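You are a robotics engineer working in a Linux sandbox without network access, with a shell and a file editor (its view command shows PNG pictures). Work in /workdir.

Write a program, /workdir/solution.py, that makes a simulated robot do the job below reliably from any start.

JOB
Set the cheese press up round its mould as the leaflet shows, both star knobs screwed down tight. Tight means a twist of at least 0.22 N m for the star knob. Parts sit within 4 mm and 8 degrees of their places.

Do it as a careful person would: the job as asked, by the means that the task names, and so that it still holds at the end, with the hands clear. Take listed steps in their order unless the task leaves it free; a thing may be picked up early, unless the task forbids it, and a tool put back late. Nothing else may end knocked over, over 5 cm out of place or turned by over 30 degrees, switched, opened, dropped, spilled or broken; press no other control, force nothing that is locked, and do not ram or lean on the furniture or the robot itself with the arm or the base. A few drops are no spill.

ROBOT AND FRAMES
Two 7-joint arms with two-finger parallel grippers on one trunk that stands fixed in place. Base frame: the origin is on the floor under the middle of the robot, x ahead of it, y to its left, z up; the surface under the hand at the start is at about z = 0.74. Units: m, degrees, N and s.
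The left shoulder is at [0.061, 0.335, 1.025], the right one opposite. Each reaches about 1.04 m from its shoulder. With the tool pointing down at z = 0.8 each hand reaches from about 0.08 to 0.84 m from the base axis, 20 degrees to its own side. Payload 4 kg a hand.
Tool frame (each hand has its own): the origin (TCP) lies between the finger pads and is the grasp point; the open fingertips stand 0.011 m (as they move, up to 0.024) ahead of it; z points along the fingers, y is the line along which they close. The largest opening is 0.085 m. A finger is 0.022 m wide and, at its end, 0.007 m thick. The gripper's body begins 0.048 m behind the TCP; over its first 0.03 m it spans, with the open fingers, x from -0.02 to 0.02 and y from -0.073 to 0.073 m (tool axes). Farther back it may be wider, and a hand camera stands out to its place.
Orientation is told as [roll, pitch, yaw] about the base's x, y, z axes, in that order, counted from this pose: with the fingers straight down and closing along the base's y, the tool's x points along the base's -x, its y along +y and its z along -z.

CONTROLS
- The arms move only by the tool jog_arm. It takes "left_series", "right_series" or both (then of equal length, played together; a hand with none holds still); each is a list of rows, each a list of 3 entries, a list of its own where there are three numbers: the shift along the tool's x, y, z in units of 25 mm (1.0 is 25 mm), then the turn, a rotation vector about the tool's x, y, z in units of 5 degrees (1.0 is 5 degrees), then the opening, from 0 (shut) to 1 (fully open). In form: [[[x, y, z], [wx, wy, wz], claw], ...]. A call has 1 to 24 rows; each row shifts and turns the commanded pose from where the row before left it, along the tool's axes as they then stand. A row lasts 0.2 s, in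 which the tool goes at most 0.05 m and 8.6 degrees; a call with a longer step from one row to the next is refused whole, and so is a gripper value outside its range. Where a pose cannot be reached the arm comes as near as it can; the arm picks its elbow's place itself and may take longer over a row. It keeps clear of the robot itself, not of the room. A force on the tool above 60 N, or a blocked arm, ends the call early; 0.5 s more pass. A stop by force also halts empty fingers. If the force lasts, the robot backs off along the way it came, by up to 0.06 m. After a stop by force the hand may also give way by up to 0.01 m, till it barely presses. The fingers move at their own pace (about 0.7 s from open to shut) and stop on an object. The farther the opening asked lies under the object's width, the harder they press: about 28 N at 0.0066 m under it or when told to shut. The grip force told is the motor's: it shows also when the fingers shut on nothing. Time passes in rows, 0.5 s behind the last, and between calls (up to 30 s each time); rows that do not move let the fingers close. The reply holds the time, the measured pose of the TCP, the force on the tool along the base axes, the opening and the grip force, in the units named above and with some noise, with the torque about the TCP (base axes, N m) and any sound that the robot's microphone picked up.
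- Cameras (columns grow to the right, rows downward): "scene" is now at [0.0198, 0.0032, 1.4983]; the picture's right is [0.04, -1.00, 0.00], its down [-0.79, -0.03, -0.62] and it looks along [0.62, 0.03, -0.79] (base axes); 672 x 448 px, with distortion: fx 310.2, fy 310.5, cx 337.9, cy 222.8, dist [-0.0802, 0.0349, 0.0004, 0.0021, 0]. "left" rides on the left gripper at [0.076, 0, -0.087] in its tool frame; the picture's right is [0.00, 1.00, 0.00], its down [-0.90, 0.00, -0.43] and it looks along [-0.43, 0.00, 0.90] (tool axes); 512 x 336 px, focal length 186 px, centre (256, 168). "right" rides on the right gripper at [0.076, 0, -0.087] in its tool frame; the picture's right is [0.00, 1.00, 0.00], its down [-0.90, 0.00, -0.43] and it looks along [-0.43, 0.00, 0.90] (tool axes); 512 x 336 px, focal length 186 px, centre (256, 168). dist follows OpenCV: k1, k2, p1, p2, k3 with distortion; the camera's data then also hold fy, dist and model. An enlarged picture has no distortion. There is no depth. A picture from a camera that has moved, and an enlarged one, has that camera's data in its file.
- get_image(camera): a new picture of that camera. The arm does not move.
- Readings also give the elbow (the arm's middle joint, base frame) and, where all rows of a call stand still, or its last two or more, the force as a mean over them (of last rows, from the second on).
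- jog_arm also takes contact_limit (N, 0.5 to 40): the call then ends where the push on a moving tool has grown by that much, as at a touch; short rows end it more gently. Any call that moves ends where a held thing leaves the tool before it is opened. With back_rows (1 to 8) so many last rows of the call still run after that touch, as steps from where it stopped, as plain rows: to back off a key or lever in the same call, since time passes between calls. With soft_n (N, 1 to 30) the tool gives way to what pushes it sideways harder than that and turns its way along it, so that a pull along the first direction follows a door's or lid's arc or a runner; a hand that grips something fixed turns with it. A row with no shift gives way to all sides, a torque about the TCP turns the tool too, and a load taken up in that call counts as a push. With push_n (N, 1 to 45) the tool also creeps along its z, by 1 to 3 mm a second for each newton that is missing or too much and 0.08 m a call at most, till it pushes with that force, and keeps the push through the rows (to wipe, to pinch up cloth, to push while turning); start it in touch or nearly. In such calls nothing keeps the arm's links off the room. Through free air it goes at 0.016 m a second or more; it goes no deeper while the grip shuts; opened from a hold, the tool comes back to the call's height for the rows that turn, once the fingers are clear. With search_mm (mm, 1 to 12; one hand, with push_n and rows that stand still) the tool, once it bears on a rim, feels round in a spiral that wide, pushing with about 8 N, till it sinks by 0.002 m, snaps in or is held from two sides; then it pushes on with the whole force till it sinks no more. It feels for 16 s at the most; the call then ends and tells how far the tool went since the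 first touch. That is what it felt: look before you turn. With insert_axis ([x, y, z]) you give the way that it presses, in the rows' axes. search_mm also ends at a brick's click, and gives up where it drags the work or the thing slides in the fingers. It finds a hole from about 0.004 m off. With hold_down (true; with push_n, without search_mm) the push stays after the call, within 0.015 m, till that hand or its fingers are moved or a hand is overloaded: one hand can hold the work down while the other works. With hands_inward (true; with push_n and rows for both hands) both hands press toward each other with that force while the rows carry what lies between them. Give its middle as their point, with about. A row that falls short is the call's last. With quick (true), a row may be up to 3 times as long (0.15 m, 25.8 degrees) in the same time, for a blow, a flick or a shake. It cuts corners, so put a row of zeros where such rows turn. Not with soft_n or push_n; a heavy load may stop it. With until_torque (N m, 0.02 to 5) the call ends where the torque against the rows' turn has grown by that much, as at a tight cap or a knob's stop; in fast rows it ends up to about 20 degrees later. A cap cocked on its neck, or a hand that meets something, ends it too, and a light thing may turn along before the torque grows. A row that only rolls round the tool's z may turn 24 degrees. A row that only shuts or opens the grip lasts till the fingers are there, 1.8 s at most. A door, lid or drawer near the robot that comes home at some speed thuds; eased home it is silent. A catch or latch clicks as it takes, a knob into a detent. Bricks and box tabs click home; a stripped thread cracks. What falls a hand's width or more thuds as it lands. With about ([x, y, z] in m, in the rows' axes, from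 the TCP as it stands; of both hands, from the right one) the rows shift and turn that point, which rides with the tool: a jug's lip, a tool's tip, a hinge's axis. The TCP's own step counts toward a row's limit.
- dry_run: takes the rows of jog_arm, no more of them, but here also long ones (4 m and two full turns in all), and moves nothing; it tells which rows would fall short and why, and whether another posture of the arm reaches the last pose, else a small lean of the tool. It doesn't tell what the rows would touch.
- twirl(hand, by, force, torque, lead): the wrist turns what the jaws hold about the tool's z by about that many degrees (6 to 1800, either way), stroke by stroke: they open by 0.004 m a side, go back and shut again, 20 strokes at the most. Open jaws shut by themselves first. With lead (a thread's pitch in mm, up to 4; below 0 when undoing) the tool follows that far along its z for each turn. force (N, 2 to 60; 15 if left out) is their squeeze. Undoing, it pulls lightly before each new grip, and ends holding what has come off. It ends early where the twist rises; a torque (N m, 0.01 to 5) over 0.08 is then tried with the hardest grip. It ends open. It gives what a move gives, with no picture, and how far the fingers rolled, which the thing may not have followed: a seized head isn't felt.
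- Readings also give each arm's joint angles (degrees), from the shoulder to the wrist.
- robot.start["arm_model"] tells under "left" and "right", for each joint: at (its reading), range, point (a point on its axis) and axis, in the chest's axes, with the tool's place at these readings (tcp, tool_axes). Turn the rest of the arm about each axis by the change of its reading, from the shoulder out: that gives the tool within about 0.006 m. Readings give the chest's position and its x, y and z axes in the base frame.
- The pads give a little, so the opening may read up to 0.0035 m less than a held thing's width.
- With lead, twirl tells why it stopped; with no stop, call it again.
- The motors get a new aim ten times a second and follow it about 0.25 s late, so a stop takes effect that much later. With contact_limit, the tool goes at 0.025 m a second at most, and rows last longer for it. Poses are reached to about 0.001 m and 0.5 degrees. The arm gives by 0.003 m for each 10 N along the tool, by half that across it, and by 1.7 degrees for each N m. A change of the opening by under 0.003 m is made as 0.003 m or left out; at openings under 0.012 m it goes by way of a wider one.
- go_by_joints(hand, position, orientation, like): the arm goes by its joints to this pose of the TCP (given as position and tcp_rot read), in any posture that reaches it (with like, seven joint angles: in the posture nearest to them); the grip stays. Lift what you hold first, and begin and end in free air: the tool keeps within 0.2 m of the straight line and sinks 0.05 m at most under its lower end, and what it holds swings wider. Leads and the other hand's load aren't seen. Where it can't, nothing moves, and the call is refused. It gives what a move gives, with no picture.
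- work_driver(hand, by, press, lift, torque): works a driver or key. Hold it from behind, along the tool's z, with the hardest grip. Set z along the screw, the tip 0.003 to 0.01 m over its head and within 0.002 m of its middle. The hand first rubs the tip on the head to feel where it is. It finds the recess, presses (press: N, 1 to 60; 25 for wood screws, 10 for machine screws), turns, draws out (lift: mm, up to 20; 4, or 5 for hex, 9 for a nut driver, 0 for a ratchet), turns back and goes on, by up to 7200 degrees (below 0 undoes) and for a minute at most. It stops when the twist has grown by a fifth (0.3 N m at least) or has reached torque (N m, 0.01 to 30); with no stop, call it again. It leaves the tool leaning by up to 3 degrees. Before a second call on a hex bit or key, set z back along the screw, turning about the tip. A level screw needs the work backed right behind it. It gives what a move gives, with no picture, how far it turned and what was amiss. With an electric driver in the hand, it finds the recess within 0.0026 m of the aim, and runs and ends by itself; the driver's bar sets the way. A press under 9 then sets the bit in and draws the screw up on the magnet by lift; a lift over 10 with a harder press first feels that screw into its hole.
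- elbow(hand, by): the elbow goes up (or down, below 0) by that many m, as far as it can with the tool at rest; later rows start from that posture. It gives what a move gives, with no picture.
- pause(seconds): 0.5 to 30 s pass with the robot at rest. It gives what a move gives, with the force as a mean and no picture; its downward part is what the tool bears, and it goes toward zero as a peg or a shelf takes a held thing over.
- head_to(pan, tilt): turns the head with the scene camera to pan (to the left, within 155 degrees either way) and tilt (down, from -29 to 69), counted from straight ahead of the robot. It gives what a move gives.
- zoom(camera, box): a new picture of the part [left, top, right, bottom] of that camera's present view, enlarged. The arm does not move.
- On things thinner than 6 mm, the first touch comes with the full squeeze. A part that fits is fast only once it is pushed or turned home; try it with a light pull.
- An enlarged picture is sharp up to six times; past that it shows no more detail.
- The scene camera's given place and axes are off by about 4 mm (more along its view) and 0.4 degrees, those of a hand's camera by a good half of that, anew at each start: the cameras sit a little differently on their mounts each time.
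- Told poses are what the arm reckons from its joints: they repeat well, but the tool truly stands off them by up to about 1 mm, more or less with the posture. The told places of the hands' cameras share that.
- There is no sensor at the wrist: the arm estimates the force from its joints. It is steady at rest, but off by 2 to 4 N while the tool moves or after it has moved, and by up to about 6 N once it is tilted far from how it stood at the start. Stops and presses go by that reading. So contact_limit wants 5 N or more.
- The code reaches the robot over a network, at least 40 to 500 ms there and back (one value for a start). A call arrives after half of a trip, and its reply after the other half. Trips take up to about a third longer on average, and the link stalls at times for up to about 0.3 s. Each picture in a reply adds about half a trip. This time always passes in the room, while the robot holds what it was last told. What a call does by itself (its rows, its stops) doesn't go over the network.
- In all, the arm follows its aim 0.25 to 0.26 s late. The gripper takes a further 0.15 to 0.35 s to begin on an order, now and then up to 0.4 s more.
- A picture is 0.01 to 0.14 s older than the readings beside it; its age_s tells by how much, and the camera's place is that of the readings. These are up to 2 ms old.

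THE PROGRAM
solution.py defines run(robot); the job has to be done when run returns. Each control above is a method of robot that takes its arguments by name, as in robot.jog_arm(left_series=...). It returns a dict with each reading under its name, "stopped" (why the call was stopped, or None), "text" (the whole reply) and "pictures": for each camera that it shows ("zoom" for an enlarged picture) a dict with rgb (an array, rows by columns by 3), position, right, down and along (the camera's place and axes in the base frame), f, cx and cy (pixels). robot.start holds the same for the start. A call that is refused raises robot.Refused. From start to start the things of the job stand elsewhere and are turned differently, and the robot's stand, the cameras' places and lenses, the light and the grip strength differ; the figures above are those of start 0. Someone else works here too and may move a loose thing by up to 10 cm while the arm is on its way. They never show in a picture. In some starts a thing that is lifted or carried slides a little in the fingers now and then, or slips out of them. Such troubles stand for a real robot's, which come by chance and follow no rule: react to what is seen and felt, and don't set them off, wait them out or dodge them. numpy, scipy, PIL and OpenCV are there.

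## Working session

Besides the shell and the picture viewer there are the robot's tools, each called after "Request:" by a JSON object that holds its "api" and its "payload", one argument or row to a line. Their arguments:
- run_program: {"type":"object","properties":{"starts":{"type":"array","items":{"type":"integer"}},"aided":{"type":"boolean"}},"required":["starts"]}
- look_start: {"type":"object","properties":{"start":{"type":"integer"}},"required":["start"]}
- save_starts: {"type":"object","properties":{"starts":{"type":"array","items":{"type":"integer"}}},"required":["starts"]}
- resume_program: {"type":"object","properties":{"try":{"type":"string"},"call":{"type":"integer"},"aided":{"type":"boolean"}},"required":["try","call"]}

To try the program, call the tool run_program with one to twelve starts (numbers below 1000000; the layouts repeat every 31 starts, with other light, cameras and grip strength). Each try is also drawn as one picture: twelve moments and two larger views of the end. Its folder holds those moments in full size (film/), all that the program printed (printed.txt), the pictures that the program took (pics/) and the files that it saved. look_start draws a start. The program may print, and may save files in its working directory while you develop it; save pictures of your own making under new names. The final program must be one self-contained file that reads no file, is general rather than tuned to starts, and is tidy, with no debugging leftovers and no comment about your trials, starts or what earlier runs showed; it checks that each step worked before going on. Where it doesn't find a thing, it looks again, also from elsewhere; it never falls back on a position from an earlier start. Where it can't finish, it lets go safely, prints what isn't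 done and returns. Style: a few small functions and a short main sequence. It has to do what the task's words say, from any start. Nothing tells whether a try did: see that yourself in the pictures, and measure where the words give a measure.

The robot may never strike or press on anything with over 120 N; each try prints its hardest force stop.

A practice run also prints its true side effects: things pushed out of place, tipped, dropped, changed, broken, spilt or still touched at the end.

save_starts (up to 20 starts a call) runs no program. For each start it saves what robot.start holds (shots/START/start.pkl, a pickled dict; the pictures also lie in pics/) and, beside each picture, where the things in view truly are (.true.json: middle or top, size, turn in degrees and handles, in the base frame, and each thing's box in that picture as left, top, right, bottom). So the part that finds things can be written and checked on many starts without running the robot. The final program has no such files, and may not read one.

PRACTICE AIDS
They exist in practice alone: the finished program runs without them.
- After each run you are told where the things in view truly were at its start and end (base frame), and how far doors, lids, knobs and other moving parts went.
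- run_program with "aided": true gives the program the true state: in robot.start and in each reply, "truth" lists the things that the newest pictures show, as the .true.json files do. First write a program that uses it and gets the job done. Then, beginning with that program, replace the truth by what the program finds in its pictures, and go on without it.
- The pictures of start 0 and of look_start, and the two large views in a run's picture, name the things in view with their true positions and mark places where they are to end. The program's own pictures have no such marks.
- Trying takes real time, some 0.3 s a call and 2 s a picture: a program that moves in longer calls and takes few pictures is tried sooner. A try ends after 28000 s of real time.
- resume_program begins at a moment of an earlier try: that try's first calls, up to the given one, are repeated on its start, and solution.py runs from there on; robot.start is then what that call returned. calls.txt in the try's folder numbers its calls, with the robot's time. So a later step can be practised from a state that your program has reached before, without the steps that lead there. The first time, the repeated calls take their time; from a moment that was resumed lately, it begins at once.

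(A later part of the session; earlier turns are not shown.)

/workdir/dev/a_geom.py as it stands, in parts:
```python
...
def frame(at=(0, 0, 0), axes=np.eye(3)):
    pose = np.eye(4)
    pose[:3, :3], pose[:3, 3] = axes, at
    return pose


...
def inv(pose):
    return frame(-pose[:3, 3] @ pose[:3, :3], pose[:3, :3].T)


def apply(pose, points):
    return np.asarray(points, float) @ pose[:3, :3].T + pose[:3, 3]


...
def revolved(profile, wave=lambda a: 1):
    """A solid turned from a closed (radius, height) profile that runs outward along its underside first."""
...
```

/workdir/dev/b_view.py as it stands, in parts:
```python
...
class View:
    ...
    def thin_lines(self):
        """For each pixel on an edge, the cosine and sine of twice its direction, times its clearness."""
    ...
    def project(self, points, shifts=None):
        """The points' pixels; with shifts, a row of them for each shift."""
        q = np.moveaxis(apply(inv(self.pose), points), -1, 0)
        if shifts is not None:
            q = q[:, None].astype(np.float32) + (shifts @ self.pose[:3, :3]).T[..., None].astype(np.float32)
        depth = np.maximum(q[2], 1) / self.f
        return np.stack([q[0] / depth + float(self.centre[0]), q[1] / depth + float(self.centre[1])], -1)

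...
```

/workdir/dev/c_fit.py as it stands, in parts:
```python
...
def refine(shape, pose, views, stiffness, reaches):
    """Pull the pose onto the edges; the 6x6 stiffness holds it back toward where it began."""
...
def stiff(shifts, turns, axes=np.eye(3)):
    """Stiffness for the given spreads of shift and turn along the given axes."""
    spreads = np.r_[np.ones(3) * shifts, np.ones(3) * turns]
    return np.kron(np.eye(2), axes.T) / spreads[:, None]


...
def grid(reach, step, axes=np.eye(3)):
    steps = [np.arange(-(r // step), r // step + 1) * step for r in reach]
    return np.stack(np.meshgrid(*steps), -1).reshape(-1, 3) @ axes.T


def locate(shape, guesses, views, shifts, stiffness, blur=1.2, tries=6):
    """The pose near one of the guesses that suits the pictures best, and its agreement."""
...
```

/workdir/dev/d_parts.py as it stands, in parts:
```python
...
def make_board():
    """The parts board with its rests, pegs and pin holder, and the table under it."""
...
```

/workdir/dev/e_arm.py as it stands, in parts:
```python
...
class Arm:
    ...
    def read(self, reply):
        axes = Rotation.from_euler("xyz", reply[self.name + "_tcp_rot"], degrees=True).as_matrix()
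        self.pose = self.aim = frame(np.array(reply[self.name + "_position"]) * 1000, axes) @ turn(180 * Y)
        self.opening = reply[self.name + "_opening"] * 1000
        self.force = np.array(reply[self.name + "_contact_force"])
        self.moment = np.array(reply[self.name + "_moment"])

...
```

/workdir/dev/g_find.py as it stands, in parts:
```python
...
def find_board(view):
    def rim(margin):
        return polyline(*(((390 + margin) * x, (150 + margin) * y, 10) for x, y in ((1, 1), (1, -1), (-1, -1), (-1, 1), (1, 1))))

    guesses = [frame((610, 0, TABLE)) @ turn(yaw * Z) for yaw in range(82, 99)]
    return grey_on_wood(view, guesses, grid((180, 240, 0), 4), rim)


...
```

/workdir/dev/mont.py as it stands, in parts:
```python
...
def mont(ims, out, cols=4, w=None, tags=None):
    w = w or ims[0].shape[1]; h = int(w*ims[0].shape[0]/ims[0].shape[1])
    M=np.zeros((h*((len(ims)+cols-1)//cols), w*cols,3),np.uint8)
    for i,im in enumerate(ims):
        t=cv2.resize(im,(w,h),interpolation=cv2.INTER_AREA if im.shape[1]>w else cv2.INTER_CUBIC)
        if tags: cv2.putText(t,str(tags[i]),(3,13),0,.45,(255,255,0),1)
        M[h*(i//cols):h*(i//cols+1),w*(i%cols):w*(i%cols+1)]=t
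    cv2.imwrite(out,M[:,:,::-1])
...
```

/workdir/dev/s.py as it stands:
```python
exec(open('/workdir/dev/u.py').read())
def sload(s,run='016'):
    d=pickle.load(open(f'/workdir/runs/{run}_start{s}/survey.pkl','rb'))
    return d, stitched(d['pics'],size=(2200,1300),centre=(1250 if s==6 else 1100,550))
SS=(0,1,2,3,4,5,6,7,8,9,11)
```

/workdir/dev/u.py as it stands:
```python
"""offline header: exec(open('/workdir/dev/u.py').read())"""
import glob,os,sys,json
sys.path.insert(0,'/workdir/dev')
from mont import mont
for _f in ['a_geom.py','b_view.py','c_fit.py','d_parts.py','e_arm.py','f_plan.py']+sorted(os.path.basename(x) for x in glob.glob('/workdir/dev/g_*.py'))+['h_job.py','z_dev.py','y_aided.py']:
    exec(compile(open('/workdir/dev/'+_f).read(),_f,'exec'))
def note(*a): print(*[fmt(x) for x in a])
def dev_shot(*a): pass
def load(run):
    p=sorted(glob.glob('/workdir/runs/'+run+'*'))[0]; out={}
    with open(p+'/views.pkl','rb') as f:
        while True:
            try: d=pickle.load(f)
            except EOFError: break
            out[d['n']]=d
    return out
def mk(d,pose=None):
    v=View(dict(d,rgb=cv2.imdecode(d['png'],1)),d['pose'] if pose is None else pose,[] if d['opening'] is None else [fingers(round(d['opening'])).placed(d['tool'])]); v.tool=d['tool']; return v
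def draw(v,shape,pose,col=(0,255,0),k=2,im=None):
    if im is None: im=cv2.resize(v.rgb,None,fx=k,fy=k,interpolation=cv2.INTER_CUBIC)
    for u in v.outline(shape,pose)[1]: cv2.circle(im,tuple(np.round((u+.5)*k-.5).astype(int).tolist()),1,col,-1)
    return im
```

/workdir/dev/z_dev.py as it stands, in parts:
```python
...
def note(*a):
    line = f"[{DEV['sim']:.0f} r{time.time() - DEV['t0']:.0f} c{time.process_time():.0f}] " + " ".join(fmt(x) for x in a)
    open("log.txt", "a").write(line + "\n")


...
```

View /tmp/m.png

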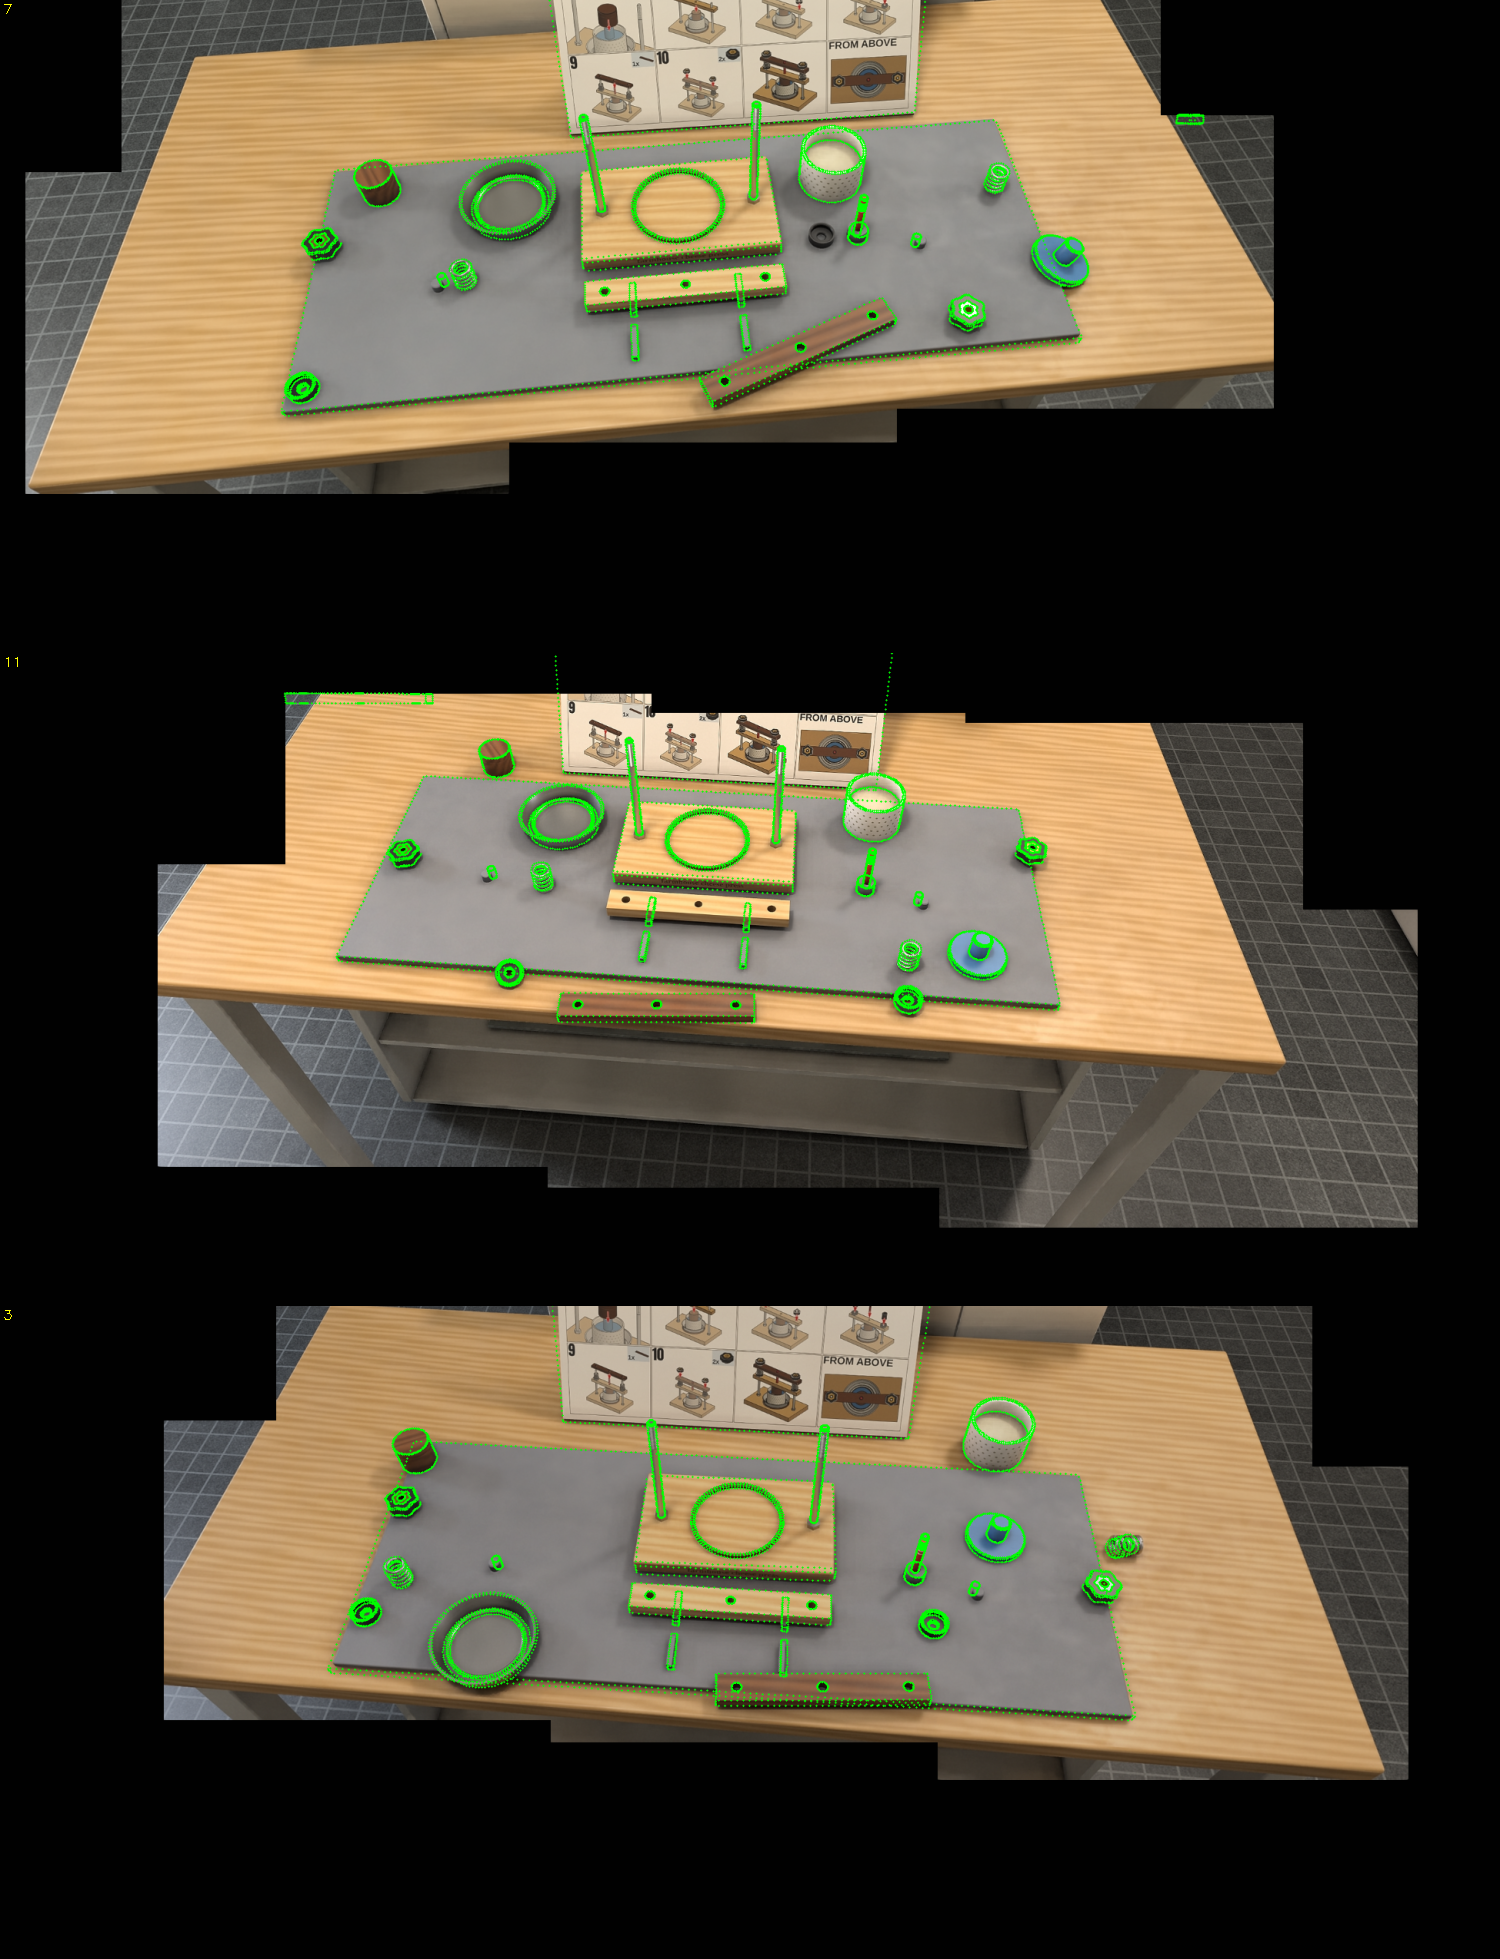

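```bash
cd /workdir; cat > /tmp/t4.py <<'E'
exec(open('/workdir/dev/s.py').read())
ims=[]
for s in (4,5,6,9):
    d,v=sload(s); board=make_board(); board.pose,_=find_board(v)
    seen=refine(board.shape,board.pose,[v],stiff(3,.3),(5,4,3,2,2,1.5))
    v.faint=.15; v.lines=v.thin_lines()
    for x,y,rs,hs in ((-250,20,(4,5,6),(4,6,8,10,12,14)),(250,20,(4,5,6),(4,6,8,10,12,14)),(-190,5,(9,10,11),(10,12,14))):
        best=[]
        for r,h in product(rs,hs):
            sh=revolved([(0,10),(r,10),(r,10+h),(0,10+h)])
            p,sc=locate(sh,[seen@frame((x,y,0))],[v],grid((14,14,0),.7),stiff((5,5,.01),.01),.8,1)
            best.append((sc,r,h,apply(inv(seen),p[:3,3])[:2]))
        note(s,*sorted(best,key=lambda b:-b[0])[:2])
        u=v.project(apply(seen,[(x,y,12)]))[0].astype(int)
        ims.append(cv2.resize(v.rgb[u[1]-30:u[1]+30,u[0]-30:u[0]+30],None,fx=4,fy=4,interpolation=cv2.INTER_CUBIC))
mont(ims,'/tmp/m.png',6,200,['']*12)
E
OMP_NUM_THREADS=1 python3 /tmp/t4.py
```

```text
4 (0.47 6 10 [-255.39   24.24]) (0.41 6 8 [-255.48   23.96])
4 (0.49 6 8 [255.67  24.04]) (0.46 5 10 [255.27  25.47])
4 (0.56 11 14 [-190.2     4.04]) (0.49 10 14 [-190.22    5.25])
5 (0.45 6 10 [-255.34   24.26]) (0.42 6 6 [-253.95   29.24])
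5 (0.50 5 10 [255.18  25.3 ]) (0.48 6 8 [255.65  23.9 ])
5 (0.58 11 14 [-190.03    4.08]) (0.48 10 14 [-190.12    5.29])
6 (0.47 6 10 [-255.63   24.24]) (0.47 6 6 [-253.47   28.53])
6 (0.48 6 8 [255.68  24.02]) (0.45 5 10 [255.24  25.36])
6 (0.59 11 14 [-190.32    4.05]) (0.50 10 14 [-190.16    5.26])
9 (0.43 5 10 [-254.03   27.57]) (0.42 6 10 [-254.72   26.38])
9 (0.53 5 10 [255.51  25.5 ]) (0.49 6 8 [256.28  24.18])
9 (0.54 11 14 [-189.52    6.02]) (0.48 10 14 [-189.37    7.23])
```

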